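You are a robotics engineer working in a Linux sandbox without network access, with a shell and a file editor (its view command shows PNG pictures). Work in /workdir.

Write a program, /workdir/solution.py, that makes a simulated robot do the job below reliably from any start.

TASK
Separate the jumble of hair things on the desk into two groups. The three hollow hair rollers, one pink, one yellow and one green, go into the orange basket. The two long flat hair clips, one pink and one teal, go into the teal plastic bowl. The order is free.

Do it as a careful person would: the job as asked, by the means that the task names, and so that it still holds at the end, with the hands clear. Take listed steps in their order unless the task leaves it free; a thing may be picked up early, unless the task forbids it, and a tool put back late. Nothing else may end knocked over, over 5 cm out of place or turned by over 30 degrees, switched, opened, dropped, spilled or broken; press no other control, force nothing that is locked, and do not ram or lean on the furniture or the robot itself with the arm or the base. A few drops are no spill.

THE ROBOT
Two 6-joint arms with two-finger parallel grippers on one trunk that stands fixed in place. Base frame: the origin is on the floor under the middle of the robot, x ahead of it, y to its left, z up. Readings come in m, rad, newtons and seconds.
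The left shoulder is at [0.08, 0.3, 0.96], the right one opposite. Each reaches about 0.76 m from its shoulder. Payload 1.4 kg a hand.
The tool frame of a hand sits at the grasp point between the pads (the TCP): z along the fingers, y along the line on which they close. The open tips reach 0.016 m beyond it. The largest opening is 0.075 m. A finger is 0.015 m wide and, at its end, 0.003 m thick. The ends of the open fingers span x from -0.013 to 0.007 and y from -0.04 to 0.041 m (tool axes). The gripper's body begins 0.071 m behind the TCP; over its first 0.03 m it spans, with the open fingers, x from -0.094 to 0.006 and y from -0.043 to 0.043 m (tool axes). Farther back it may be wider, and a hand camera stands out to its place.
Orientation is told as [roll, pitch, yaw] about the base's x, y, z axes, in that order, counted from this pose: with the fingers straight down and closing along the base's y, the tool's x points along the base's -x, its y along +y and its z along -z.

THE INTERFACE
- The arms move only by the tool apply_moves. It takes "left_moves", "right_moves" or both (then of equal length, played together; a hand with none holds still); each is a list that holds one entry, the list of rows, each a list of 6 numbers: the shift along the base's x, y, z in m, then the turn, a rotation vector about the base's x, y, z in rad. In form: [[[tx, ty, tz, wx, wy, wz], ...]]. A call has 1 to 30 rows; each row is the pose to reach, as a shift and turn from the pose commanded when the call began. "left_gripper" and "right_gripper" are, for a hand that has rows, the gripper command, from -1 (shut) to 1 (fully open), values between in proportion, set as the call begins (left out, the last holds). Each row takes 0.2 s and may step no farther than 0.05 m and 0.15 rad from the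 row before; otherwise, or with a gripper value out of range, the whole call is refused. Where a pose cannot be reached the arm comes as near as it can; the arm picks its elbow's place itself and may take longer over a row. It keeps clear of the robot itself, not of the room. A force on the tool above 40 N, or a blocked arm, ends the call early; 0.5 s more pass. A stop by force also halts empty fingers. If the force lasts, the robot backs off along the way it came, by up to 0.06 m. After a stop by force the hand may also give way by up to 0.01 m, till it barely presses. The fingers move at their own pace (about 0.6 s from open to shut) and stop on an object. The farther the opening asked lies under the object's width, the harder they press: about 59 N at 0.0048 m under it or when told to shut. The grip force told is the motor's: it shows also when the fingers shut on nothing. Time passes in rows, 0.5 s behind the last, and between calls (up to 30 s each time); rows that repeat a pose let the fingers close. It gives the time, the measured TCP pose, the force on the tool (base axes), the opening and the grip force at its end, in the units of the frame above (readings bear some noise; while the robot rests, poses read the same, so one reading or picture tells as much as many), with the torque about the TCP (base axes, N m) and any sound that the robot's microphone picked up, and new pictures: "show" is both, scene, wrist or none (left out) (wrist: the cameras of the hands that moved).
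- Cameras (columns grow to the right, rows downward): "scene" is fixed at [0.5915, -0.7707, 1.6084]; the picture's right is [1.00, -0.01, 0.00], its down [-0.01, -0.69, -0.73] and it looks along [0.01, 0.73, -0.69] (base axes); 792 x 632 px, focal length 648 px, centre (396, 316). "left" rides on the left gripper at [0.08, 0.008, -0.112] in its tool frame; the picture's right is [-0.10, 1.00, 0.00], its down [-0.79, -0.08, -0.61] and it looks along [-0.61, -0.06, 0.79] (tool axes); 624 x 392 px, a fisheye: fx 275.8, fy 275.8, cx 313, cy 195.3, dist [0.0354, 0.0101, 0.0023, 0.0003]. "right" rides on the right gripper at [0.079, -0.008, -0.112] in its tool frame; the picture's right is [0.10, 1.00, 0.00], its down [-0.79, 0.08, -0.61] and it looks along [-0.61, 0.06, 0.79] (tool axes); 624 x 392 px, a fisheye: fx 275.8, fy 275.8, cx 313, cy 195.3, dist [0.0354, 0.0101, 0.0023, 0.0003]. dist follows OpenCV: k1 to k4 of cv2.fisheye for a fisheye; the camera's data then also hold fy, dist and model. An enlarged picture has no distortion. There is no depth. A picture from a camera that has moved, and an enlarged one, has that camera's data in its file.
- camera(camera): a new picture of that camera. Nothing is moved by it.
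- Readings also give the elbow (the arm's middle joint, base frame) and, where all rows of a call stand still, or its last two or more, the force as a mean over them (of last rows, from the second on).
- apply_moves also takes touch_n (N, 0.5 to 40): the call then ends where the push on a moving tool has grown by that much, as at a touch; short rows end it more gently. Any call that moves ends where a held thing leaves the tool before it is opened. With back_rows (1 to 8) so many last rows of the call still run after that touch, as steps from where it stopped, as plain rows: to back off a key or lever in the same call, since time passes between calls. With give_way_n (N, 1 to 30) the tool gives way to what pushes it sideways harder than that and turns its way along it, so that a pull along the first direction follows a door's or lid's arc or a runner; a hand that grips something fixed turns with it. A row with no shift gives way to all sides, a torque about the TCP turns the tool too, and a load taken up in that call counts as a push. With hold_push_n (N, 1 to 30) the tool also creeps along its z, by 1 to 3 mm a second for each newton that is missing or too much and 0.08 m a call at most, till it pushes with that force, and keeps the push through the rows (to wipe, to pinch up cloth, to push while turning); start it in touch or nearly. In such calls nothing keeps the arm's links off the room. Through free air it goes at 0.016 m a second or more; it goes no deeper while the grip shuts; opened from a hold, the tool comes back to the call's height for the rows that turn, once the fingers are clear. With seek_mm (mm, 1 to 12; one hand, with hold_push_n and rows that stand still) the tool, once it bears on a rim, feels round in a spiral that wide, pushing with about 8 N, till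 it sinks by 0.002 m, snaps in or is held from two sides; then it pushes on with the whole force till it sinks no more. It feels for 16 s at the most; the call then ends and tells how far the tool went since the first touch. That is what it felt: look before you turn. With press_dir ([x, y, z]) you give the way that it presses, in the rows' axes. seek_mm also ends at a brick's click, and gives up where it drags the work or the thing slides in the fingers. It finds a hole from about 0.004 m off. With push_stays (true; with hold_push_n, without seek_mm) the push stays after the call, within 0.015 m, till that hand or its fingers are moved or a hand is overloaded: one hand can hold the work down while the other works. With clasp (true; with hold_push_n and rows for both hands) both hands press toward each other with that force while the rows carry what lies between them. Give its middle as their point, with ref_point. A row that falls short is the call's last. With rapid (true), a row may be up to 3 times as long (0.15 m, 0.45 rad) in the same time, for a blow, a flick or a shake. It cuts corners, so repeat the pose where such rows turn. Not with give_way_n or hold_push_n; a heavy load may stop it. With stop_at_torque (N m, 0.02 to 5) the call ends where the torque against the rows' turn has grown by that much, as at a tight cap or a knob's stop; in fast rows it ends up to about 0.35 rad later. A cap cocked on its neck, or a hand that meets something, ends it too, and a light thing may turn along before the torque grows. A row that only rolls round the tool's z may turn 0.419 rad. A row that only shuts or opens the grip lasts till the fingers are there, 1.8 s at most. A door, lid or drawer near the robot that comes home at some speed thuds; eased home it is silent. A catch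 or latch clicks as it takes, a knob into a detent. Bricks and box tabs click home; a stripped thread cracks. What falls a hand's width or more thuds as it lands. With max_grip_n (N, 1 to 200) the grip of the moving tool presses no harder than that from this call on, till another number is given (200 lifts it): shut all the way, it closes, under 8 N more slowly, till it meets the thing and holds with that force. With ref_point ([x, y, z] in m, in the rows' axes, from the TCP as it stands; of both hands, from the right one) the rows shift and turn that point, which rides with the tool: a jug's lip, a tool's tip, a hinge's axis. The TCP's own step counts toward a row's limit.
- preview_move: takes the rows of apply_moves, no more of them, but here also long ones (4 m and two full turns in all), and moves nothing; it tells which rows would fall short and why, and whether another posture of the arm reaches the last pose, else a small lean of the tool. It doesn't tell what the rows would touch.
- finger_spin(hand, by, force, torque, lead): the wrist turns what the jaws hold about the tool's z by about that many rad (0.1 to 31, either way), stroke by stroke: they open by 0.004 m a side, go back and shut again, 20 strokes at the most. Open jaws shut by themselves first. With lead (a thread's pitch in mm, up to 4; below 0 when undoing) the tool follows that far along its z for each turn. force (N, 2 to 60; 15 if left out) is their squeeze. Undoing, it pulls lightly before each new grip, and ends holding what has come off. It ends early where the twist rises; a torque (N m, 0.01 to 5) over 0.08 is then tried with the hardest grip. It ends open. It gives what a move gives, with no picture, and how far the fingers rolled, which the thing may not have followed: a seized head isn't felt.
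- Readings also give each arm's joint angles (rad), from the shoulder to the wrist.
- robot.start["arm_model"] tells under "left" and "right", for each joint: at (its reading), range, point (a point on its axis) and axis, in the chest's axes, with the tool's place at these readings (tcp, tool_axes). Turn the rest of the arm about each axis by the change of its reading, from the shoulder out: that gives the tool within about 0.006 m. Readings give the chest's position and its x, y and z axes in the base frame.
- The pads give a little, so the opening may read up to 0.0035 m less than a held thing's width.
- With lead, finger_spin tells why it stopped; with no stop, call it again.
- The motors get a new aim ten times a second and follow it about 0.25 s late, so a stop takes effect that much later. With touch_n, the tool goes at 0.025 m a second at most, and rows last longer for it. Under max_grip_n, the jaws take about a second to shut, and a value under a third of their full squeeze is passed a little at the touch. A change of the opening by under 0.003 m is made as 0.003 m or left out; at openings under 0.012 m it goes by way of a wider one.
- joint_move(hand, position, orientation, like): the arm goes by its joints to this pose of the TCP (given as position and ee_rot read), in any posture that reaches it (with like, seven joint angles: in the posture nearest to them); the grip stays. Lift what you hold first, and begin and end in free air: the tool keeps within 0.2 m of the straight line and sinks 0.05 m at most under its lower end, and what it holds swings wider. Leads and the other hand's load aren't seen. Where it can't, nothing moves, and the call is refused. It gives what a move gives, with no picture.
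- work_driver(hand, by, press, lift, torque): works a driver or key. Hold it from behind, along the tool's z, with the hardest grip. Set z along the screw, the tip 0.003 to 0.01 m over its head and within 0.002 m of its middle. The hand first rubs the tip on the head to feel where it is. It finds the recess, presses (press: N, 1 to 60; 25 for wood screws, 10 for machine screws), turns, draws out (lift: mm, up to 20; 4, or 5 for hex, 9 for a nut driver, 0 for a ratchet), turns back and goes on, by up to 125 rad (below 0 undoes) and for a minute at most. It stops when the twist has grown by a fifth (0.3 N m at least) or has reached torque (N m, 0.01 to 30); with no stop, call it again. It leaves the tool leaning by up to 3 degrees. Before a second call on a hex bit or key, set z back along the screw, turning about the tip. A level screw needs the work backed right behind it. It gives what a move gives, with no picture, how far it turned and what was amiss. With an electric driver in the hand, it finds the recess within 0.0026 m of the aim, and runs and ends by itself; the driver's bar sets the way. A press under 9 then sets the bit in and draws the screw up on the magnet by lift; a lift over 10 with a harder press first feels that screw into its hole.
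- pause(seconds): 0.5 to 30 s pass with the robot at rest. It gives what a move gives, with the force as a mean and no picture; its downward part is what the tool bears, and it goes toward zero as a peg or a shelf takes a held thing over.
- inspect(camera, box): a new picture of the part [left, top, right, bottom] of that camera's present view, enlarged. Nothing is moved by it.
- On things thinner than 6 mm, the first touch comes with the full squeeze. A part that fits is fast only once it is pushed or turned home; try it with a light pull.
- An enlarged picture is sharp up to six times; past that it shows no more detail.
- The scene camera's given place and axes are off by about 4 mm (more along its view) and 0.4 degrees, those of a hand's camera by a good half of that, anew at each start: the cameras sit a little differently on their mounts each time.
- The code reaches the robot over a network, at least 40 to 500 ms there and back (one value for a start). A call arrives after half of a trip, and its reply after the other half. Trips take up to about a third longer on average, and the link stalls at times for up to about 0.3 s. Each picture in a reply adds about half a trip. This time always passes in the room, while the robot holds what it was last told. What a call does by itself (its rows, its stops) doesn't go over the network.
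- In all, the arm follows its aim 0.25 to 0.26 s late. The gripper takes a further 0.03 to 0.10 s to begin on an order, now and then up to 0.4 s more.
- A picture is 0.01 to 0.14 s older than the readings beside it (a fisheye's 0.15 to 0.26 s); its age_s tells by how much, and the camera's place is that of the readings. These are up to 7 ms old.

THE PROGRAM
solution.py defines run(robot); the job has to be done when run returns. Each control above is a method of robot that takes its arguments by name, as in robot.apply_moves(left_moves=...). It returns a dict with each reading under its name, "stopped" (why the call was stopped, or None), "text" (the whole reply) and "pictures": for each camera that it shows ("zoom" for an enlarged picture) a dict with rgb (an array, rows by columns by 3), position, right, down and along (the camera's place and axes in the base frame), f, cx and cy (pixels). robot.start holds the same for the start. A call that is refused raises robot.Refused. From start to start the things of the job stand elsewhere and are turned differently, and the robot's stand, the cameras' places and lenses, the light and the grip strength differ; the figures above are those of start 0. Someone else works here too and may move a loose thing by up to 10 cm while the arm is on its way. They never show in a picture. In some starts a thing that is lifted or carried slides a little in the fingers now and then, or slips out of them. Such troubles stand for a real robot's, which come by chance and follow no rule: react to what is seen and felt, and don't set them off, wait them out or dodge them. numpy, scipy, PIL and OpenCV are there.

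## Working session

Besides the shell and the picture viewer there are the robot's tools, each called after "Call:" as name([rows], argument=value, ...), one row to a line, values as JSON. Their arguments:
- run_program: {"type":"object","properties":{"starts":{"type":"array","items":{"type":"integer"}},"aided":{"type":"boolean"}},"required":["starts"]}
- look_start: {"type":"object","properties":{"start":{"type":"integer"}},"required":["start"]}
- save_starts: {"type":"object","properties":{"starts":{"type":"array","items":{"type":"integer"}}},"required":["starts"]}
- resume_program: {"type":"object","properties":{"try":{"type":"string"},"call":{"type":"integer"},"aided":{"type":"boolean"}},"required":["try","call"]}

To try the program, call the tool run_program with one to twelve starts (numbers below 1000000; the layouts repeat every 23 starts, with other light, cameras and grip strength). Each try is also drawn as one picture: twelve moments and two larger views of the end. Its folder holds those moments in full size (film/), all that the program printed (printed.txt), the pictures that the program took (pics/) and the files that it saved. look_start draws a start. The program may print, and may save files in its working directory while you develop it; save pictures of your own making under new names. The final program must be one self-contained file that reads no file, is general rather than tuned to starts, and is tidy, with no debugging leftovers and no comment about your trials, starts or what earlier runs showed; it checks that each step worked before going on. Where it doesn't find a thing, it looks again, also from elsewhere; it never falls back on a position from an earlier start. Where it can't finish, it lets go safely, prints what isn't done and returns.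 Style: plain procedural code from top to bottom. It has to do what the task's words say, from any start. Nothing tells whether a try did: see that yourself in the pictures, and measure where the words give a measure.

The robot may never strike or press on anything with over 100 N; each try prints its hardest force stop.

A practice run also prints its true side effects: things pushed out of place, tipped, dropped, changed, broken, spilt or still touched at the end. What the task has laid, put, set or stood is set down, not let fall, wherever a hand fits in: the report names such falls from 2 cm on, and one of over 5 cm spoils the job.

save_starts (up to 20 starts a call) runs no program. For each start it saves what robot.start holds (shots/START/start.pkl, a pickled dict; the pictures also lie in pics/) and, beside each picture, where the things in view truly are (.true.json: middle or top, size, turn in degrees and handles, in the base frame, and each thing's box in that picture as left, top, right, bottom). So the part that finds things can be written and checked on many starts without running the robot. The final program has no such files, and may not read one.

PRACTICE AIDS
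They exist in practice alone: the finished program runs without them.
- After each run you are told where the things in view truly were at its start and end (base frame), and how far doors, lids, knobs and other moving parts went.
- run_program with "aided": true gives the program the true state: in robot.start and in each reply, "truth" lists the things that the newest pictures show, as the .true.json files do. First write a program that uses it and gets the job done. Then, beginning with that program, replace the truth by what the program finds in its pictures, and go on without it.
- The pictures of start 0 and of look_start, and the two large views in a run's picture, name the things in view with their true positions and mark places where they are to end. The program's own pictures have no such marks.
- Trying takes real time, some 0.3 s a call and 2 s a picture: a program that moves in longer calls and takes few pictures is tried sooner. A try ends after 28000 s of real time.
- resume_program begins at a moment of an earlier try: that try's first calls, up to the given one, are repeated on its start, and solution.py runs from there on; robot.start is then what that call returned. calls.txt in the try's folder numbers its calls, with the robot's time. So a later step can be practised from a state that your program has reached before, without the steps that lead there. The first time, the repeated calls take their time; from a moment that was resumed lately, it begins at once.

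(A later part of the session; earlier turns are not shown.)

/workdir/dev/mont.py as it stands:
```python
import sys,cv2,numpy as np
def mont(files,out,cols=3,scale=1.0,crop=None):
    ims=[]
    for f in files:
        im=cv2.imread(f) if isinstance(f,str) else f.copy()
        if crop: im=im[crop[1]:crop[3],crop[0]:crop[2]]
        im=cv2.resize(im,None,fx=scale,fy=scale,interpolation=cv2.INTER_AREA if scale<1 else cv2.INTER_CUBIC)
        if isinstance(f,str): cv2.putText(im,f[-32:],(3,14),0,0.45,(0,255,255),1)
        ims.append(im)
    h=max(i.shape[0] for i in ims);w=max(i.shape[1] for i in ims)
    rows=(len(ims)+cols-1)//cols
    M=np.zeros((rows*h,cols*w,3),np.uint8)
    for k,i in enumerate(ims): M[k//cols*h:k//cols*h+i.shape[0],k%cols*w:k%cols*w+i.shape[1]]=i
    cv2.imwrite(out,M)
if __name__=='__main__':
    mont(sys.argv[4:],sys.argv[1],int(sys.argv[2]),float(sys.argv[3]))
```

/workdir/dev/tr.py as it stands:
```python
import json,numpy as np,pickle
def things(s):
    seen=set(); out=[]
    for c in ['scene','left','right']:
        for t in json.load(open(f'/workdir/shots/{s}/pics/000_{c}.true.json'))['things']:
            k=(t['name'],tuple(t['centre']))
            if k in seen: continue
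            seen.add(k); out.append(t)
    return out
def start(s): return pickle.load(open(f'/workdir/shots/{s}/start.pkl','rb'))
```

View /workdir/dev/m1.png

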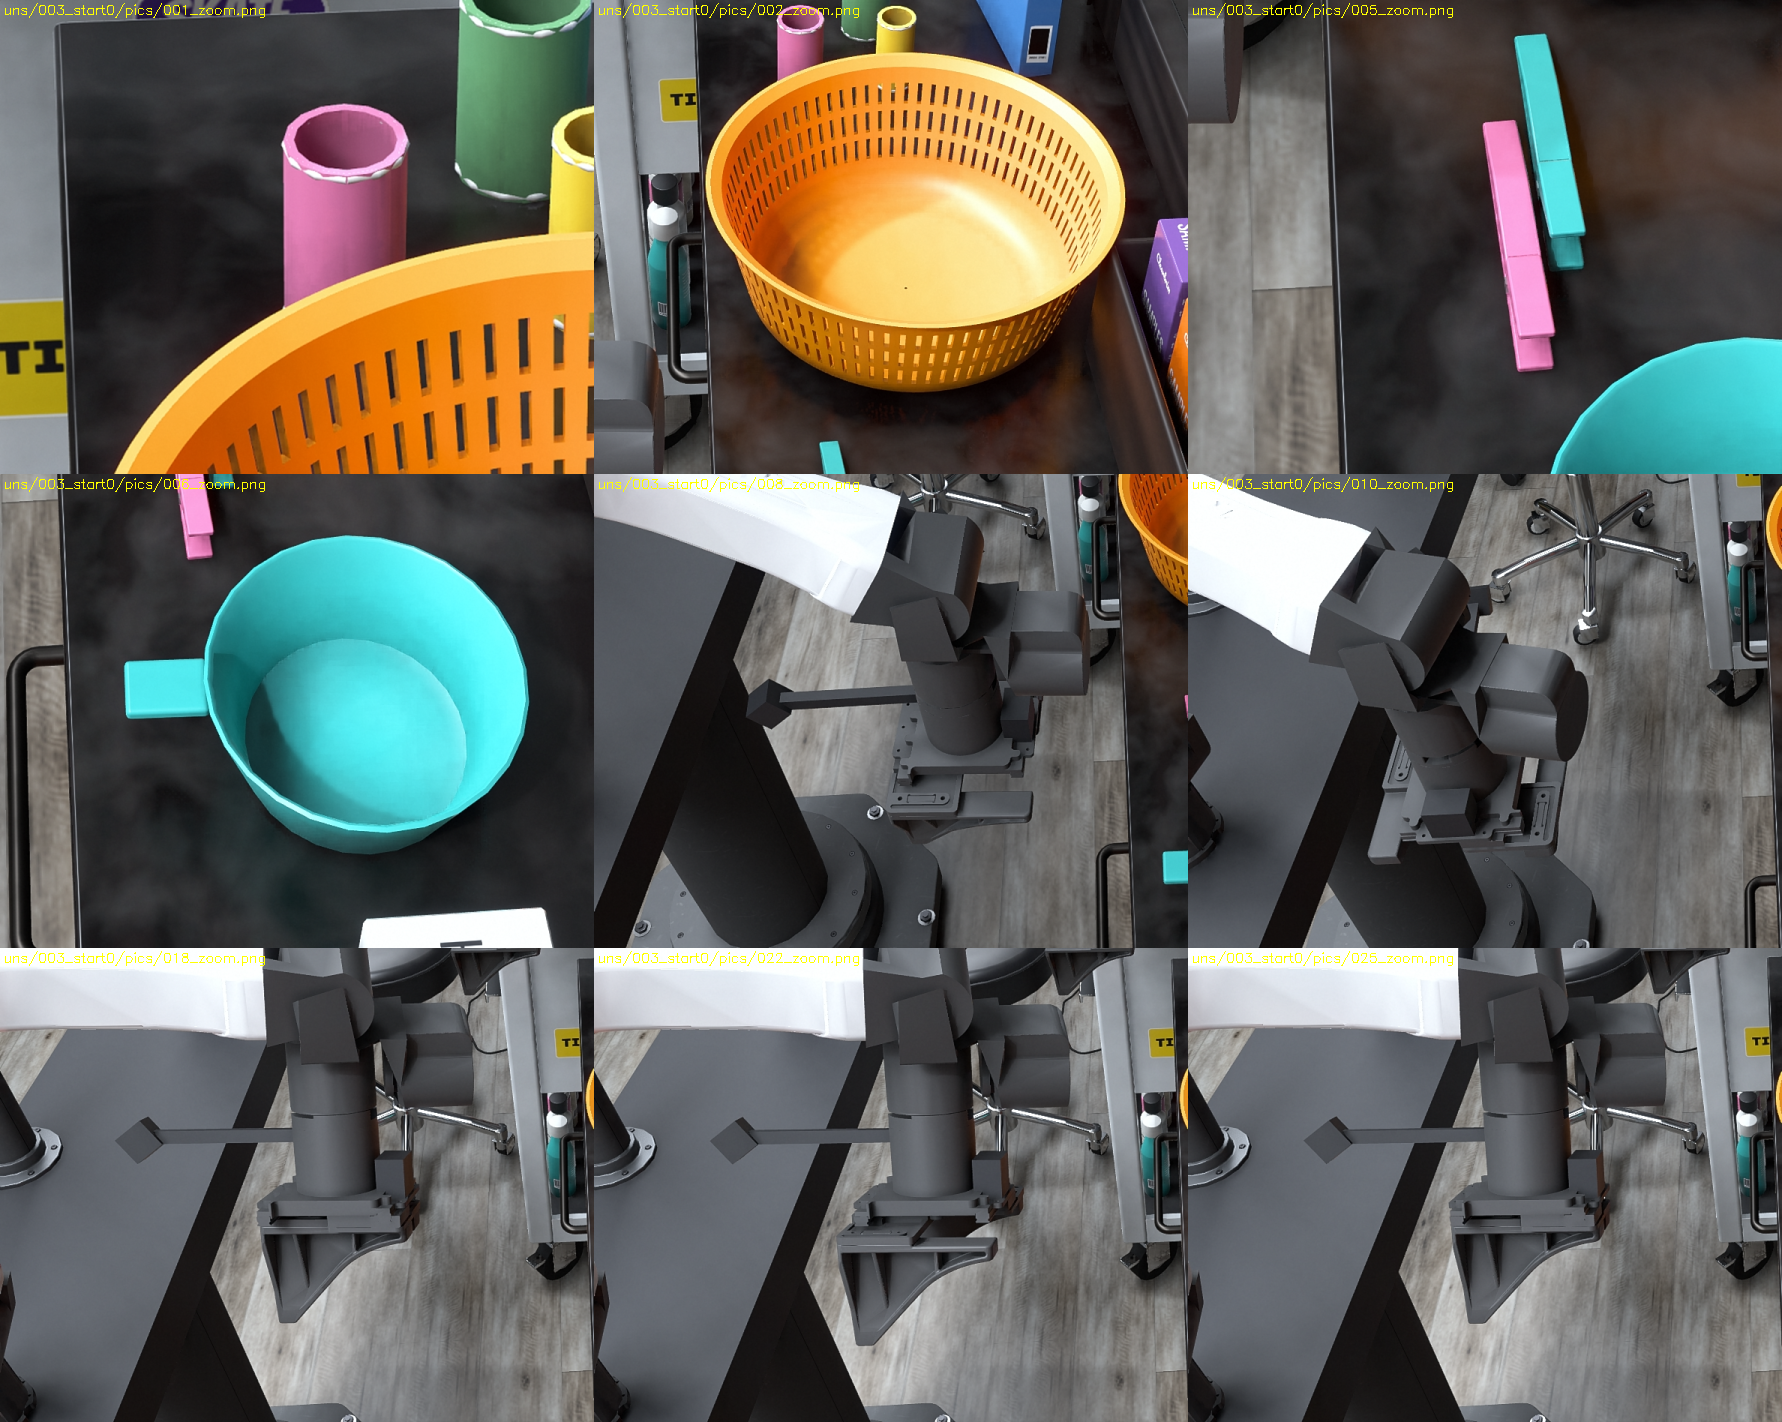

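View /workdir/dev/m2.png

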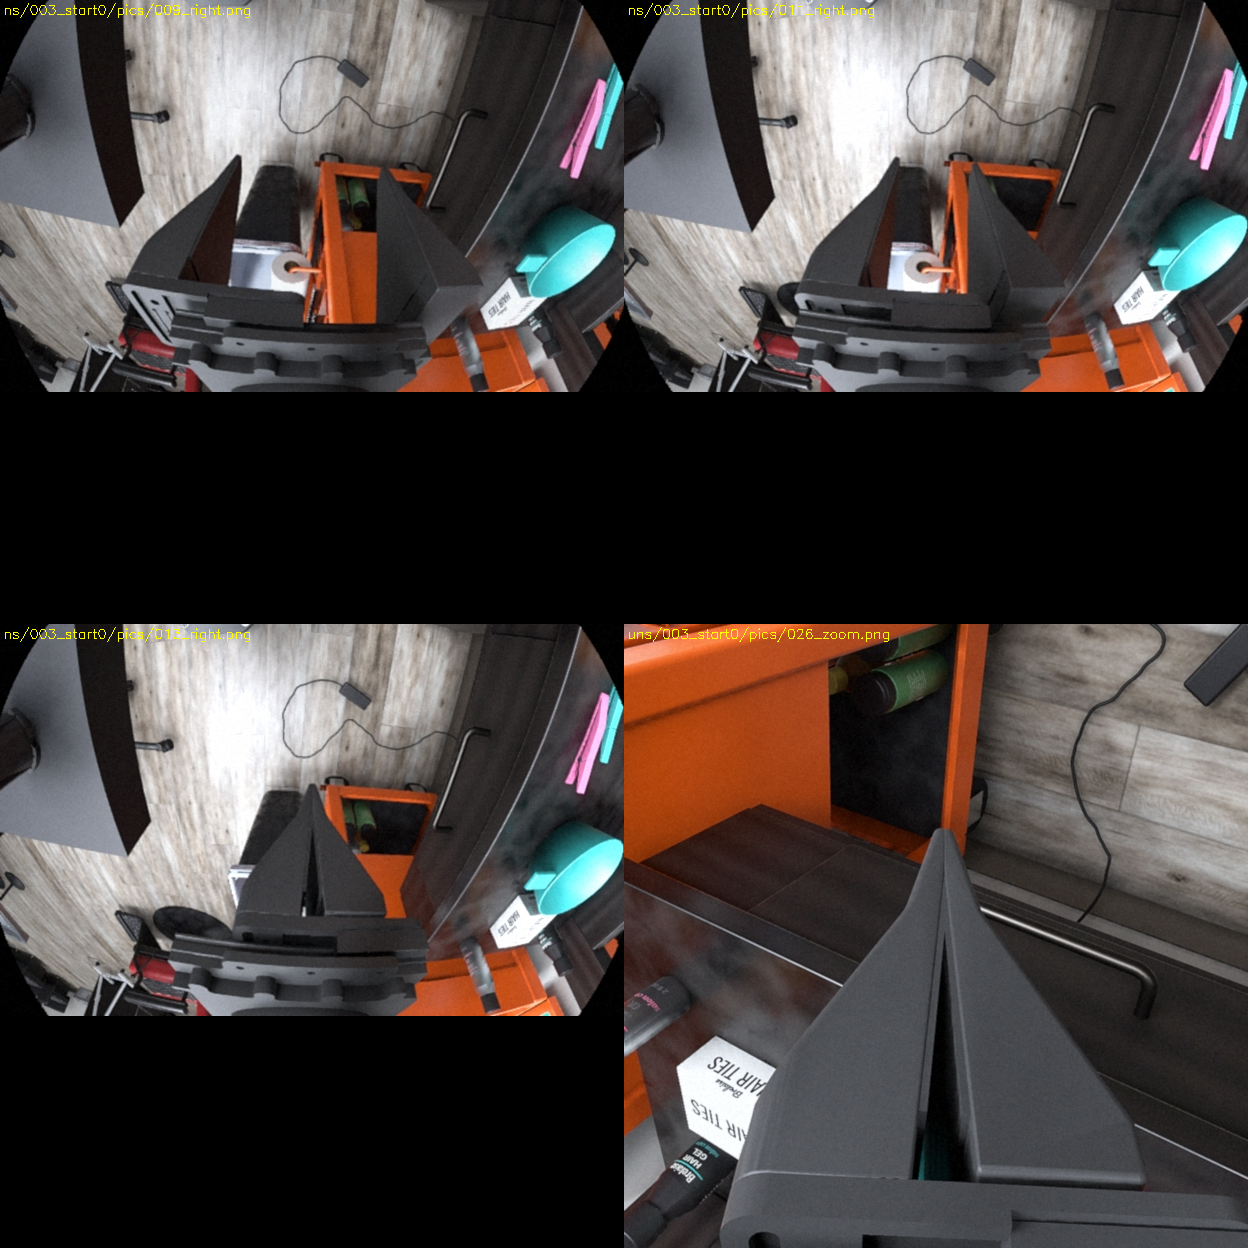

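```bash
cd /workdir; grep -E "^(right_position|right_ee_rot|right_joint|t:)" runs/003_start0/printed.txt | tail -8; cat > dev/ov.py <<'E'
import json,cv2,numpy as np
from scipy.spatial.transform import Rotation as Rot
def cam(p):
    c=json.load(open(p+'.json')); c={k:(np.array(v) if isinstance(v,list) else v) for k,v in c.items()}; c['rgb']=cv2.imread(p+'.png')[:,:,::-1].copy(); return c
def proj(c,P):
    d=np.asarray(P)-c['position']
    return np.stack([c['cx']+c['f']*(d@c['right'])/(d@c['along']),c['cy']+c['f']*(d@c['down'])/(d@c['along'])],-1)
if __name__=='__main__':
    w=cam('runs/003_start0/pics/026_zoom')
    L=[l for l in open('runs/003_start0/printed.txt')]
    p=np.array(eval([l for l in L if l.startswith('right_position')][-1].split(':')[1]))
    e=np.array(eval([l for l in L if l.startswith('right_ee_rot')][-1].split(':')[1]))
    R=Rot.from_euler('xyz',e).as_matrix()@np.diag([-1.,1,-1])
    print('cam in tool',R.T@(w['position']-p))
    c=cam('runs/003_start0/pics/025_zoom')
    im=cv2.resize(np.clip(c['rgb'][:,:,::-1]*1.5,0,255).astype(np.uint8),None,fx=1.6,fy=1.6)
    def line(im,c,a,b,s,col):
        u=proj(c,p+np.array([a,b])@R.T)*s
        cv2.line(im,tuple(u[0].astype(int)),tuple(u[1].astype(int)),col,1)
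    for x in np.arange(-0.14,0.11,0.02): line(im,c,[x,0,-0.28],[x,0,0.02],1.6,(0,0,255) if abs(x)<1e-6 else (0,160,0))
    for z in np.arange(-0.28,0.03,0.02): line(im,c,[-.14,0,z],[.1,0,z],1.6,(0,0,255) if abs(z)<1e-6 else (0,160,0))
    im2=cv2.resize(np.clip(w['rgb'][:,:,::-1]*1.5,0,255).astype(np.uint8),None,fx=1.2,fy=1.2)
    for y in np.arange(-0.04,0.041,0.01): line(im2,w,[0.007,y,-0.07],[0.007,y,0.02],1.2,(0,0,255) if abs(y)<1e-6 else (0,160,0))
    for z in np.arange(-0.07,0.021,0.01): line(im2,w,[0.007,-.04,z],[0.007,.04,z],1.2,(0,0,255) if abs(z)<1e-6 else (0,160,0))
    im=im[0:880,220:1050]
    M=np.zeros((880,im.shape[1]+im2.shape[1],3),np.uint8); M[:,:im.shape[1]]=im; M[:im2.shape[0],im.shape[1]:]=im2
    cv2.imwrite('dev/m1.png',M)
E
python3 dev/ov.py
```

```text
t: 12.5
right_position: [0.3395, -0.305, 1.0111]
right_ee_rot: [-0.553, -0.009, -0.002]
right_joint angles: [0.251, 0.274, 0.0, 1.489, 1.524, 2.107, 0.295]
t: 15.6
right_position: [0.3396, -0.3048, 1.0105]
right_ee_rot: [-0.558, 0.016, 0.025]
right_joint angles: [0.255, 0.284, 0.0, 1.485, 1.529, 2.108, 0.271]
cam in tool [ 0.07842443 -0.00849671 -0.11358889]
```

View /workdir/dev/m1.png

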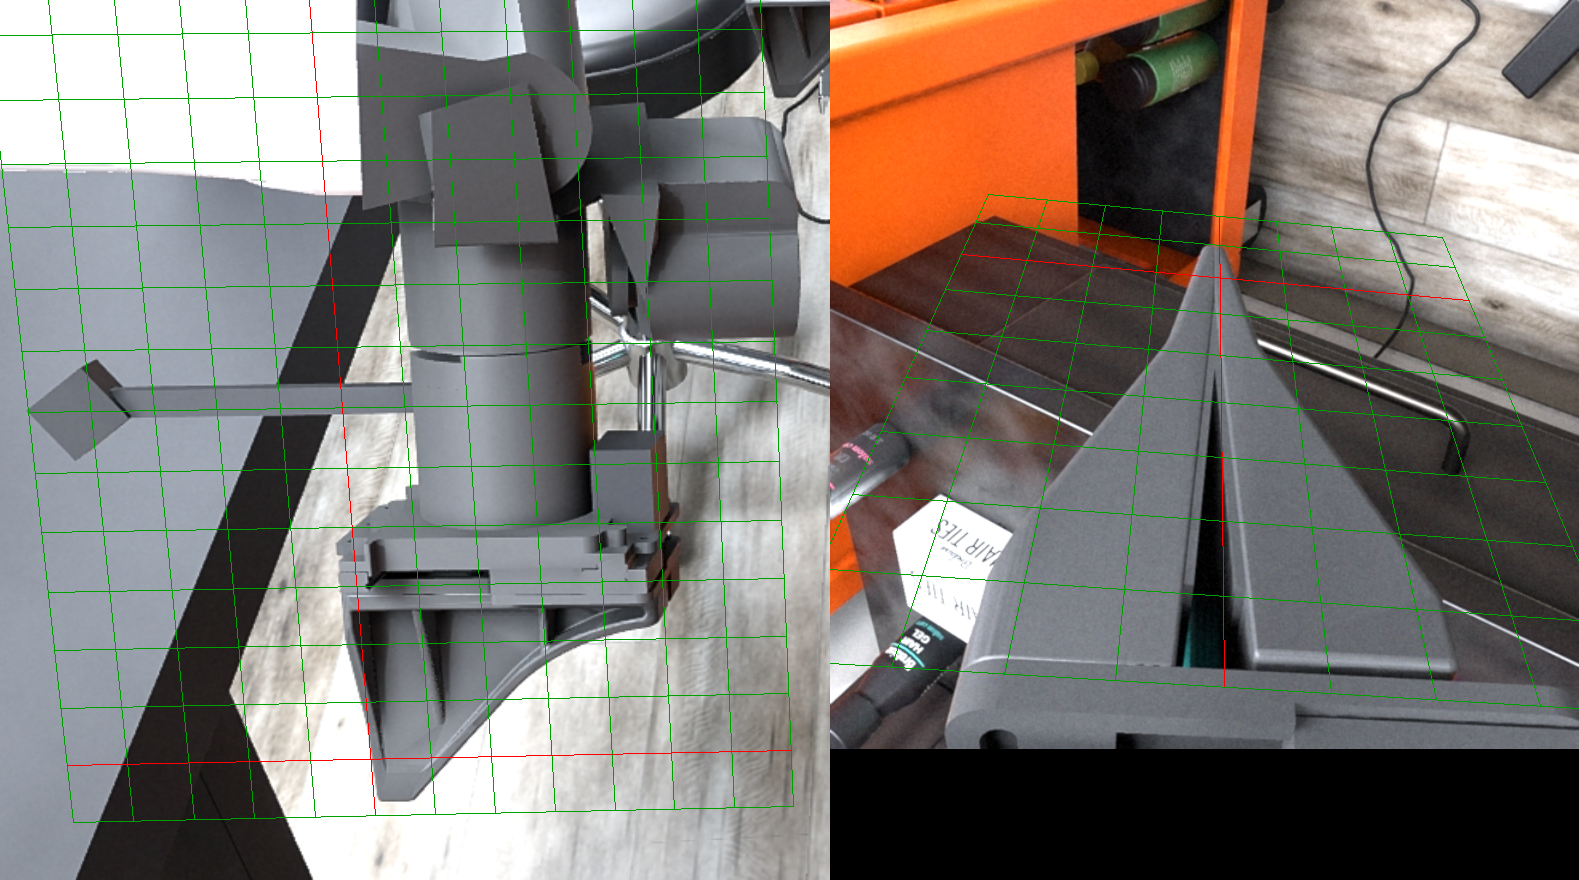

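```bash
cd /workdir; cat > dev/kin.py <<'E'
import numpy as np
from scipy.spatial.transform import Rotation as Rot
DOWN=np.diag([-1.,1,-1])
def arm_geometry(start, hand):
    m = start["arm_model"][hand]
    chest = np.array(start["chest position"])
    pt, q = np.array(m["point"]) + chest, np.array(m["at"])
    tcp, axes = np.array(m["tcp"]) + chest, np.array(m["tool_axes"])
    a5, a6 = np.array(m["axis"][5]), np.array(m["axis"][6])
    wrist = pt[6] + a6 * ((pt[5] - pt[6]) @ a6)
    upper, fore = pt[3] - pt[1], pt[4] - pt[3]
    bend = np.arccos(upper @ fore / np.linalg.norm(upper) / np.linalg.norm(fore))
    return dict(base=np.r_[pt[0][:2], pt[1][2]], out=np.linalg.norm(pt[1][:2] - pt[0][:2]),
                upper=np.linalg.norm(upper), fore=np.linalg.norm(fore), link=np.linalg.norm(wrist - pt[4]),
                wrist=axes @ (wrist - tcp), range=np.array(m["range"]), bend0=q[3]-bend)
def ik(arm,p,R):
    w = p + R @ arm["wrist"] - arm["base"]
    r = np.hypot(w[...,0], w[...,1])
    out = np.stack([w[...,0]/r, w[...,1]/r, 0*r], -1)
    side = np.stack([-out[...,1], out[...,0], 0*r], -1)
    z = R[...,:,2]
    yaw = np.arcsin(np.clip((z*side).sum(-1),-1,1))
    pitch = np.arctan2((z*out).sum(-1), z[...,2]) % (2*np.pi)
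    a = r - arm["out"] - arm["link"]*np.sin(pitch); b = w[...,2] - arm["link"]*np.cos(pitch)
    d = np.hypot(a,b)
    bend = np.arccos(np.clip((d*d-arm["upper"]**2-arm["fore"]**2)/(2*arm["upper"]*arm["fore"]),-1,1))
    q2 = np.arctan2(a,b) - np.arctan2(arm["fore"]*np.sin(bend), arm["upper"]+arm["fore"]*np.cos(bend))
    q3 = bend+arm["bend0"]; q4 = pitch-q2-q3
    n = out*np.cos(pitch)[...,None] + np.array([0,0,-1.])*np.sin(pitch)[...,None]
    roll = np.arctan2((R[...,:,1]*n).sum(-1), (R[...,:,0]*n).sum(-1))
    return np.stack([np.arctan2(w[...,1],w[...,0]),q2,q3,q4,yaw,roll],-1), arm["upper"]+arm["fore"]-d
E
python3 - <<'E'
import sys; sys.path.insert(0,'dev')
from tr import *; from kin import *
np.set_printoptions(precision=3,suppress=True)
s=start(24)
for h in('left','right'):
    A=arm_geometry(s,h); print({k:v for k,v in A.items() if k!='range'})
    R=Rot.from_euler('xyz',s[h+'_ee_rot']).as_matrix()@DOWN
    print(ik(A,np.array(s[h+'_position']),R), s[h+'_joint angles'], s[h+'_ee_rot'])
print(ik(A,np.array([0.3395, -0.305, 1.0111]),Rot.from_euler('xyz',[-0.553, -0.009, -0.002]).as_matrix()@DOWN))
# clip
for x in (0.5,0.53,0.57,0.625,0.68):
  for sg in (1,-1):
    row=[]
    for th in (-45,-30,-15,0,15,30,45):
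        for eps in range(0,70):
            R=Rot.from_euler('y',-eps,degrees=True).as_matrix()@Rot.from_euler('z',90*sg,degrees=True).as_matrix()@Rot.from_euler('y',-th,degrees=True).as_matrix()@DOWN
            q,m=ik(A,np.array([x,-0.22,0.86]),R)
            if m>0.01 and abs(q[3])<1.47 and abs(q[5])<2.0: break
        row.append(eps)
    print(x,sg,row)
A=arm_geometry(s,'left')
for r in (0.45,0.5,0.55,0.6,0.65,0.69,0.72,0.75):
  for roll in (0,90,110):
    row=[]
    for z in (0.87,0.9,0.95,1.0,1.05,1.1):
        for th in range(0,90):
            R=Rot.from_euler('y',-th,degrees=True).as_matrix()@Rot.from_euler('z',roll,degrees=True).as_matrix()@DOWN
            q,m=ik(A,np.array([0.06+r,0.3,z]),R)
            if m>0.01 and abs(q[3])<1.47: break
        row.append(th)
    print(r,roll,row)
E
```

```text
{'base': array([0.06, 0.3 , 0.96]), 'out': np.float64(0.019972981750354665), 'upper': np.float64(0.2639959658782688), 'fore': np.float64(0.2522442863574912), 'link': np.float64(0.07402742391295684), 'wrist': array([-0.044, -0.   , -0.166]), 'bend0': np.float64(0.24038455013728566)}
(array([ 0.608,  0.188,  2.009,  0.956,  0.01 , -0.608]), np.float64(0.18898302432541875)) [-0.607, 0.188, 0.0, 2.009, 0.956, 1.581, -0.607] [0.002, 0.015, 0.0]
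{'base': array([ 0.06, -0.3 ,  0.96]), 'out': np.float64(0.020000249998437525), 'upper': np.float64(0.26394775998291786), 'fore': np.float64(0.2522318378000684), 'link': np.float64(0.07400795432746843), 'wrist': array([-0.044, -0.   , -0.166]), 'bend0': np.float64(0.24046075718882043)}
(array([0.006, 0.467, 1.63 , 1.045, 0.008, 0.004]), np.float64(0.11956530789346687)) [0.005, 0.468, 0.0, 1.63, 1.044, 1.562, -0.005] [0.008, 0.0, 0.01]
(array([ 0.25 ,  0.274,  1.489,  1.523, -0.536, -0.294]), np.float64(0.09734898236307393))
0.5 1 [9, 0, 0, 0, 0, 0, 0]
0.5 -1 [0, 0, 0, 0, 0, 0, 69]
0.53 1 [14, 4, 0, 0, 0, 0, 0]
0.53 -1 [0, 0, 0, 0, 0, 1, 69]
0.57 1 [28, 16, 9, 5, 2, 1, 0]
0.57 -1 [1, 0, 0, 2, 4, 8, 64]
0.625 1 [48, 31, 23, 18, 15, 14, 14]
0.625 -1 [21, 16, 14, 14, 16, 20, 53]
0.68 1 [69, 48, 37, 31, 27, 27, 28]
0.68 -1 [41, 32, 28, 27, 29, 33, 41]
0.45 0 [0, 1, 7, 14, 22, 31]
0.45 90 [0, 0, 1, 8, 15, 23]
0.45 110 [0, 0, 0, 6, 13, 21]
0.5 0 [10, 13, 18, 24, 32, 40]
0.5 90 [0, 3, 8, 14, 21, 30]
0.5 110 [0, 0, 5, 12, 18, 26]
0.55 0 [22, 24, 29, 35, 41, 49]
0.55 90 [12, 14, 19, 24, 31, 39]
0.55 110 [8, 10, 15, 21, 27, 35]
0.6 0 [33, 35, 39, 45, 51, 58]
0.6 90 [23, 25, 30, 35, 41, 48]
0.6 110 [20, 22, 26, 31, 37, 44]
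0.65 0 [45, 47, 51, 55, 61, 68]
0.65 90 [35, 37, 41, 46, 52, 58]
0.65 110 [32, 33, 37, 42, 48, 54]
0.69 0 [55, 57, 60, 65, 71, 77]
0.69 90 [46, 48, 51, 56, 61, 68]
0.69 110 [42, 44, 47, 52, 58, 64]
0.72 0 [65, 66, 69, 74, 79, 86]
0.72 90 [56, 57, 60, 65, 70, 78]
0.72 110 [52, 53, 57, 61, 67, 74]
0.75 0 [77, 78, 81, 85, 89, 89]
0.75 90 [70, 71, 73, 78, 84, 89]
0.75 110 [66, 67, 69, 74, 80, 89]
```

```bash
cd /workdir; cat >> dev/kin.py <<'E'
def fk(arm,q):
    q=np.asarray(q,float)
    a2=q[...,1]; a3=a2+q[...,2]-arm["bend0"]; pitch=q[...,1]+q[...,2]+q[...,3]
    r=arm["out"]+arm["upper"]*np.sin(a2)+arm["fore"]*np.sin(a3)+arm["link"]*np.sin(pitch)
    z=arm["upper"]*np.cos(a2)+arm["fore"]*np.cos(a3)+arm["link"]*np.cos(pitch)
    w=arm["base"]+np.stack([r*np.cos(q[...,0]),r*np.sin(q[...,0]),z],-1)
    R=(Rot.from_euler('ZY',np.stack([q[...,0],pitch],-1))*Rot.from_euler('XZ',np.stack([-q[...,4],-q[...,5]],-1))).as_matrix()
    return w-R@arm["wrist"],R
def pose(r,h): return np.array(r[h+'_position']),Rot.from_euler('xyz',r[h+'_ee_rot']).as_matrix()@DOWN
def tool(head,tilt,roll): return (Rot.from_euler('ZYZ',[head,-tilt,roll],degrees=True)).as_matrix()@DOWN
E
cat > solution.py <<'E'
import sys,pickle; sys.path.insert(0,'/workdir/dev')
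from kin import *
def run(robot):
    r=robot.start; log=[]
    A={h:arm_geometry(r,h) for h in('left','right')}
    def go(h,p,R,pic=True):
        nonlocal r
        p0,R0=pose(r,h); q0,_=ik(A[h],p0,R0); q1,m=ik(A[h],np.array(p),R)
        n=int(min(28,max(4,np.abs(q1-q0).max()/0.07,np.linalg.norm(p-p0)/0.02)))
        P,RR=fk(A[h],q0+np.linspace(0,1,n+1)[1:,None]*(q1-q0))
        rows=np.c_[P-p0,Rot.from_matrix(RR@R0.T).as_rotvec()].tolist(); rows.append(rows[-1])
        r=robot.apply_moves(**{h+'_moves':[rows]},**({'show':'wrist'} if pic else {}))
        p1,R1=pose(r,h)
        log.append((h,r,np.array(p),R))
        if r['stopped']: print(r['stopped'])
    def least(h,p,roll,extra=0):
        head=np.degrees(np.arctan2(p[1]-A[h]['base'][1],p[0]-0.06))
        for t in range(0,90,2):
            q,m=ik(A[h],np.array(p),tool(head,t,roll))
            if m>0.015 and abs(q[3])<1.42: break
        return tool(head,t+extra,roll)
    T=r['truth']; B=np.array([t for t in T if t['name']=='roller basket'][0]['centre']); B[2]=0
    go('left',np.array([0.35,0.3,1.06]),tool(0,20,0),False)
    for d,roll,ex in [((-.15,.25,1.03),0,0),((-.10,.25,1.0),0,0),((-.05,.2,1.0),-90,0),((-.05,.25,1.0),90,0),((-.05,.05,1.03),90,0),((-.05,.05,1.03),-90,0),((-.06,.05,1.03),-45,0),((-.15,.1,1.05),0,0),((-.15,.25,1.03),0,0)]:
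        p=B+d; go('left',p,least('left',p,roll,ex))
    go('left',np.array([0.35,0.3,1.06]),tool(0,20,0),False)
    go('right',np.array([0.35,-0.3,1.06]),tool(0,20,0),False)
    for d,roll,ex in [((-.2,-.25,1.03),0,0),((-.13,-.25,0.97),0,0),((-.08,-.25,1.0),90,0),((-.08,-.28,0.93),90,0),((-.08,-.25,1.0),-90,0),((-.08,-.25,0.92),-90,0),((-.08,-.1,1.05),-90,0),((-.2,-.25,1.03),0,0)]:
        p=B+d; go('right',p,least('right',p,roll,ex))
    pickle.dump((robot.start,log),open('log.pkl','wb'))
E
python3 - <<'E'
import sys; sys.path.insert(0,'dev')
from tr import *; from kin import *
A=arm_geometry(start(0),'left')
q=np.array([0.3,0.5,1.2,0.7,0.4,-1.0]); print(ik(A,*fk(A,q)))
E
```

```text
(array([ 0.3,  0.5,  1.2,  0.7,  0.4, -1. ]), np.float64(0.058302845222430844))
```

Call:
run_program(starts=[0,1,2], aided=true)

```text
start 0: the program ran to its end; ended at 69 s after 20 calls; force stops 0; side effects: none; picture: runs/004_start0/film.png
truly, at the start (base frame, m): hair roller middle [0.608, 0.226, 0.874], turned -90.0 degrees; roller basket middle [0.678, -0.011, 0.897], turned -87.0 degrees; hair roller middle [0.664, 0.302, 0.874], turned 70.0 degrees; hair roller middle [0.683, 0.228, 0.874], turned 99.0 degrees; sectioning clip middle [0.613, -0.235, 0.847], turned -84.0 degrees; tint bowl middle [0.665, -0.377, 0.872], turned -178.0 degrees; sectioning clip middle [0.625, -0.197, 0.847], turned -85.0 degrees; sectioning clip jaw middle [0.613, -0.242, 0.854], turned to -0.0 degrees (shut 0.0, open 24.0); sectioning clip jaw middle [0.625, -0.203, 0.854], turned to -0.0 degrees (shut 0.0, open 24.0); second station desk right drawer middle [0.676, -0.349, 0.735], slid to 0.0 (shut 0.0, open 0.25); second station desk left drawer middle [0.652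, 0.075, 0.735], slid to 0.0 (shut 0.0, open 0.25); hair ties box middle [0.711, -0.51, 0.863], turned -87.0 degrees; balayage board middle [0.57, 0.645, 1.057], turned -25.0 degrees; hair oil bottle middle [0.655, -0.593, 0.908], turned -87.0 degrees; hair pins box middle [0.785, 0.296, 0.928], turned -79.0 degrees; white cart top right drawer middle [0.535, 0.683, 0.786], slid to 0.0 (shut 0.0, open 0.304)
truly, at the end (base frame, m): hair roller middle [0.608, 0.226, 0.874], turned -90.0 degrees; roller basket middle [0.678, -0.011, 0.897], turned -87.0 degrees; hair roller middle [0.664, 0.302, 0.874], turned 70.0 degrees; hair roller middle [0.683, 0.228, 0.874], turned 99.0 degrees; sectioning clip middle [0.613, -0.235, 0.847], turned -84.0 degrees; tint bowl middle [0.665, -0.377, 0.872], turned -178.0 degrees; sectioning clip middle [0.625, -0.197, 0.847], turned -85.0 degrees; sectioning clip jaw middle [0.613, -0.242, 0.854], turned to -0.0 degrees (shut 0.0, open 24.0); sectioning clip jaw middle [0.625, -0.203, 0.854], turned to -0.0 degrees (shut 0.0, open 24.0); second station desk right drawer middle [0.676, -0.349, 0.735], slid to 0.0 (shut 0.0, open 0.25); samples box middle [0.841, -0.244, 0.914], turned -87.0 degrees; balayage board middle [0.57, 0.645, 1.057], turned -25.0 degrees; hair ties box middle [0.711, -0.51, 0.863], turned -87.0 degrees; samples box middle [0.837, -0.178, 0.914], turned -87.0 degrees; samples box middle [0.845, -0.31, 0.914], turned -87.0 degrees; sample box middle [0.839, -0.212, 0.893], turned -87.0 degrees
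truly, parts that move: sectioning clip jaw turns from 0 (shut) to 24 (open) degrees: -0 at the start, -0 to -0 on the way, -0 at the end; sectioning clip jaw turns from 0 (shut) to 24 (open) degrees: -0 at the start, -0 to -0 on the way, -0 at the end; second station desk right drawer slides from 0 (shut) to 250 (open) mm: 0 at the start, 0 to 0 on the way, 0 at the end; second station desk left drawer slides from 0 (shut) to 250 (open) mm: 0 at the start, 0 to 0 on the way, 0 at the end; white cart top right drawer slides from 0 (shut) to 304 (open) mm: 0 at the start, 0 to 0 on the way, 0 at the end

start 1: the program ran to its end; ended at 74 s after 20 calls; force stops 0; side effects: none; picture: runs/004_start1/film.png
truly, at the start (base frame, m): hair roller middle [0.51, 0.267, 0.874], turned 165.0 degrees; roller basket middle [0.609, -0.011, 0.897], turned -95.0 degrees; hair roller middle [0.574, 0.267, 0.874], turned 131.0 degrees; hair roller middle [0.644, 0.248, 0.874], turned 93.0 degrees; sectioning clip middle [0.513, -0.224, 0.847], turned -93.0 degrees; tint bowl middle [0.597, -0.348, 0.872], turned -96.0 degrees; sectioning clip middle [0.53, -0.187, 0.847], turned -93.0 degrees; sectioning clip jaw middle [0.513, -0.23, 0.854], turned to -0.0 degrees (shut 0.0, open 24.0); sectioning clip jaw middle [0.53, -0.194, 0.854], turned to -0.0 degrees (shut 0.0, open 24.0); second station desk right drawer middle [0.559, -0.345, 0.735], slid to 0.0 (shut 0.0, open 0.25); hair ties box middle [0.571, -0.509, 0.863], turned -95.0 degrees; hair oil bottle middle [0.504, -0.584, 0.908], turned -95.0 degrees; samples box middle [0.732, -0.331, 0.914], turned -95.0 degrees; samples box middle [0.738, -0.265, 0.914], turned -95.0 degrees; sample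 box middle [0.74, -0.233, 0.893], turned -95.0 degrees; samples box middle [0.743, -0.199, 0.914], turned -95.0 degrees
truly, at the end (base frame, m): hair roller middle [0.51, 0.267, 0.874], turned 165.0 degrees; roller basket middle [0.637, 0.07, 0.897], turned -95.0 degrees; hair roller middle [0.574, 0.267, 0.874], turned 131.0 degrees; hair roller middle [0.644, 0.248, 0.874], turned 93.0 degrees; sectioning clip middle [0.513, -0.224, 0.847], turned -93.0 degrees; tint bowl middle [0.597, -0.348, 0.872], turned -96.0 degrees; sectioning clip middle [0.53, -0.187, 0.847], turned -93.0 degrees; sectioning clip jaw middle [0.513, -0.23, 0.854], turned to -0.0 degrees (shut 0.0, open 24.0); sectioning clip jaw middle [0.53, -0.194, 0.854], turned to -0.0 degrees (shut 0.0, open 24.0); hair ties box middle [0.571, -0.509, 0.863], turned -95.0 degrees; second station desk right drawer middle [0.559, -0.345, 0.735], slid to 0.0 (shut 0.0, open 0.25); samples box middle [0.738, -0.265, 0.914], turned -95.0 degrees; samples box middle [0.732, -0.331, 0.914], turned -95.0 degrees; samples box middle [0.743, -0.199, 0.914], turned -95.0 degrees; sample box middle [0.74, -0.233, 0.893], turned -95.0 degrees; hair oil bottle middle [0.504, -0.584, 0.908], turned -95.0 degrees
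truly, parts that move: sectioning clip jaw turns from 0 (shut) to 24 (open) degrees: -0 at the start, -0 to -0 on the way, -0 at the end; sectioning clip jaw turns from 0 (shut) to 24 (open) degrees: -0 at the start, -0 to -0 on the way, -0 at the end; second station desk right drawer slides from 0 (shut) to 250 (open) mm: 0 at the start, 0 to 0 on the way, 0 at the end; second station desk left drawer slides from 0 (shut) to 250 (open) mm: 0 at the start, 0 to 0 on the way, 0 at the end

start 2: the program ran to its end; ended at 70 s after 20 calls; force stops 0; side effects: none; picture: runs/004_start2/film.png
truly, at the start (base frame, m): hair roller middle [0.635, 0.155, 0.874], turned 160.0 degrees; roller basket middle [0.589, -0.016, 0.897], turned -92.0 degrees; hair roller middle [0.506, 0.237, 0.874], turned -168.0 degrees; hair roller middle [0.506, 0.377, 0.874], turned -156.0 degrees; sectioning clip middle [0.504, -0.233, 0.847], turned -90.0 degrees; tint bowl middle [0.531, -0.37, 0.872], turned -92.0 degrees; sectioning clip middle [0.519, -0.196, 0.847], turned -90.0 degrees; sectioning clip jaw middle [0.504, -0.24, 0.854], turned to -0.0 degrees (shut 0.0, open 24.0); sectioning clip jaw middle [0.519, -0.202, 0.854], turned to -0.0 degrees (shut 0.0, open 24.0); second station desk right drawer middle [0.556, -0.352, 0.735], slid to 0.0 (shut 0.0, open 0.25); hair ties box middle [0.576, -0.516, 0.863], turned -92.0 degrees; hair oil bottle middle [0.513, -0.593, 0.908], turned -92.0 degrees; second station desk left drawer middle [0.571, 0.072, 0.735], slid to 0.0 (shut 0.0, open 0.25); hair pins box middle [0.725, 0.28, 0.928], turned -84.0 degrees; samples box middle [0.728, -0.329, 0.914], turned -92.0 degrees; samples box middle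 [0.73, -0.263, 0.914], turned -92.0 degrees
truly, at the end (base frame, m): hair roller middle [0.635, 0.155, 0.874], turned 160.0 degrees; roller basket middle [0.589, -0.016, 0.897], turned -92.0 degrees; hair roller middle [0.506, 0.237, 0.874], turned -168.0 degrees; hair roller middle [0.506, 0.377, 0.874], turned -156.0 degrees; sectioning clip middle [0.504, -0.233, 0.847], turned -90.0 degrees; tint bowl middle [0.531, -0.37, 0.872], turned -92.0 degrees; sectioning clip middle [0.519, -0.196, 0.847], turned -90.0 degrees; sectioning clip jaw middle [0.504, -0.24, 0.854], turned to -0.0 degrees (shut 0.0, open 24.0); sectioning clip jaw middle [0.519, -0.202, 0.854], turned to -0.0 degrees (shut 0.0, open 24.0); second station desk right drawer middle [0.556, -0.352, 0.735], slid to 0.0 (shut 0.0, open 0.25); hair ties box middle [0.576, -0.516, 0.863], turned -92.0 degrees; samples box middle [0.73, -0.263, 0.914], turned -92.0 degrees; samples box middle [0.728, -0.329, 0.914], turned -92.0 degrees; samples box middle [0.733, -0.197, 0.914], turned -92.0 degrees; sample box middle [0.731, -0.231, 0.893], turned -92.0 degrees; balayage board middle [0.542, 0.648, 1.057], turned -30.0 degrees
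truly, parts that move: sectioning clip jaw turns from 0 (shut) to 24 (open) degrees: -0 at the start, -0 to -0 on the way, -0 at the end; sectioning clip jaw turns from 0 (shut) to 24 (open) degrees: -0 at the start, -0 to -0 on the way, -0 at the end; second station desk right drawer slides from 0 (shut) to 250 (open) mm: 0 at the start, 0 to 0 on the way, 0 at the end; second station desk left drawer slides from 0 (shut) to 250 (open) mm: 0 at the start, 0 to 0 on the way, 0 at the end
```

```bash
cd /workdir; python3 dev/mont.py dev/m1.png 4 0.75 $(ls runs/004_start0/pics/*.png | grep -v 000_ | head -16); python3 - <<'E'
import sys; sys.path.insert(0,'dev')
from tr import *; from kin import *
np.set_printoptions(precision=1,suppress=True,linewidth=160)
s,log=pickle.load(open('runs/004_start1/log.pkl','rb'))
print([t for t in log[2][1]['truth']][:1])
for h,r,p,R in log:
    p1,R1=pose(r,h)
    print(h[0],'%.1f'%r['t'],(p1-p)*1000,np.degrees(Rot.from_matrix(R1@R.T).as_rotvec()),r[h+'_ft_force'],[t['centre'] for t in r['truth'] if 'basket' in t['name']],[k for k in r if 'reach' in k])
E
```

```text
[{'name': 'hair roller', 'centre': [0.51, 0.267, 0.874], 'size': [0.036, 0.036, 0.063], 'yaw': 165.0, 'tilt': 0, 'foot_top_z': [0.843, 0.906]}]
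l 3.5 [ 1.1  0.2 -5. ] [ 0.   0.9 -0.1] [0.4, 0.6, -2.1] [[0.609, -0.011, 0.897]] []
l 6.0 [-2.8  1.7  7.3] [-0.3 -1.2  0.2] [-5.8, 1.3, -3.3] [[0.609, -0.011, 0.897]] []
l 7.9 [ 0.5 -3.5  0.8] [-0.2 -0.4 -0.2] [-7.6, 0.5, -3.4] [[0.609, -0.011, 0.897]] []
l 13.3 [ 1.9  1.8 -1.5] [ 0.3 -0.6  0.7] [-2.4, -0.2, -0.3] [[0.609, -0.011, 0.897]] []
l 20.2 [-0.3 -0.6 -5.6] [ 0.1  0.1 -0.9] [-0.9, -1.1, -1.7] [[0.609, -0.011, 0.897]] []
l 23.4 [-1.3  2.   3.2] [-0.1  0.1  0.5] [0.5, -0.1, -0.5] [[0.609, -0.011, 0.897]] []
l 30.2 [-0.3 -0.3  2.6] [-0.1  0.6  0.3] [-4.9, 3.9, -2.1] [[0.628, 0.043, 0.897]] []
l 33.5 [ 1.5 -3.  -9.4] [ 1.2  0.5 -0.6] [10.9, -7.5, 4.4] [[0.637, 0.07, 0.897]] []
l 36.7 [ 1.  -0.9 -1.5] [0.8 0.3 0.3] [-0.8, 1.2, -2.0] [[0.637, 0.07, 0.897]] []
l 39.3 [-0.1  2.   5.5] [-0.3 -0.5  0.2] [6.5, -1.9, 3.1] [[0.637, 0.07, 0.897]] []
l 41.9 [-0.3 -0.6  2.5] [-0.1  0.1  0.1] [4.1, -1.1, 3.2] [[0.637, 0.07, 0.897]] []
r 44.8 [ 0.6  0.  -3.9] [-0.   0.7  0.2] [-0.6, -1.0, -1.0] [[0.637, 0.07, 0.897]] []
r 46.6 [-0.5 -1.1  5.6] [ 0.1 -1.  -0.2] [-7.0, -1.0, -4.9] [[0.637, 0.07, 0.897]] []
r 48.8 [-2.9  3.4 -0.5] [-0.   0.3  0.4] [-6.0, 0.1, -1.9] [[0.637, 0.07, 0.897]] []
r 54.2 [ 1.9 -3.3 -7.2] [ 0.1  0.7 -0.7] [0.4, -0.2, -1.3] [[0.637, 0.07, 0.897]] []
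r 56.2 [ 0.3  1.7 11.6] [-0.2 -1.3  0.2] [2.7, 1.9, 1.8] [[0.637, 0.07, 0.897]] []
r 63.0 [  0.8  -0.2 -12.7] [-0.3  0.5  0.7] [1.2, 0.7, -0.8] [[0.637, 0.07, 0.897]] []
r 64.9 [-0.2 -0.1 11.8] [ 0.2 -1.5 -0.1] [-2.3, 0.6, 1.2] [[0.637, 0.07, 0.897]] []
r 68.0 [  1.8  -2.4 -13.6] [-0.9  1.6 -0.8] [1.5, 0.4, -0.1] [[0.637, 0.07, 0.897]] []
r 73.3 [0.4 6.2 6. ] [1.3 0.6 0.4] [3.8, 0.4, 1.1] [[0.637, 0.07, 0.897]] []
```

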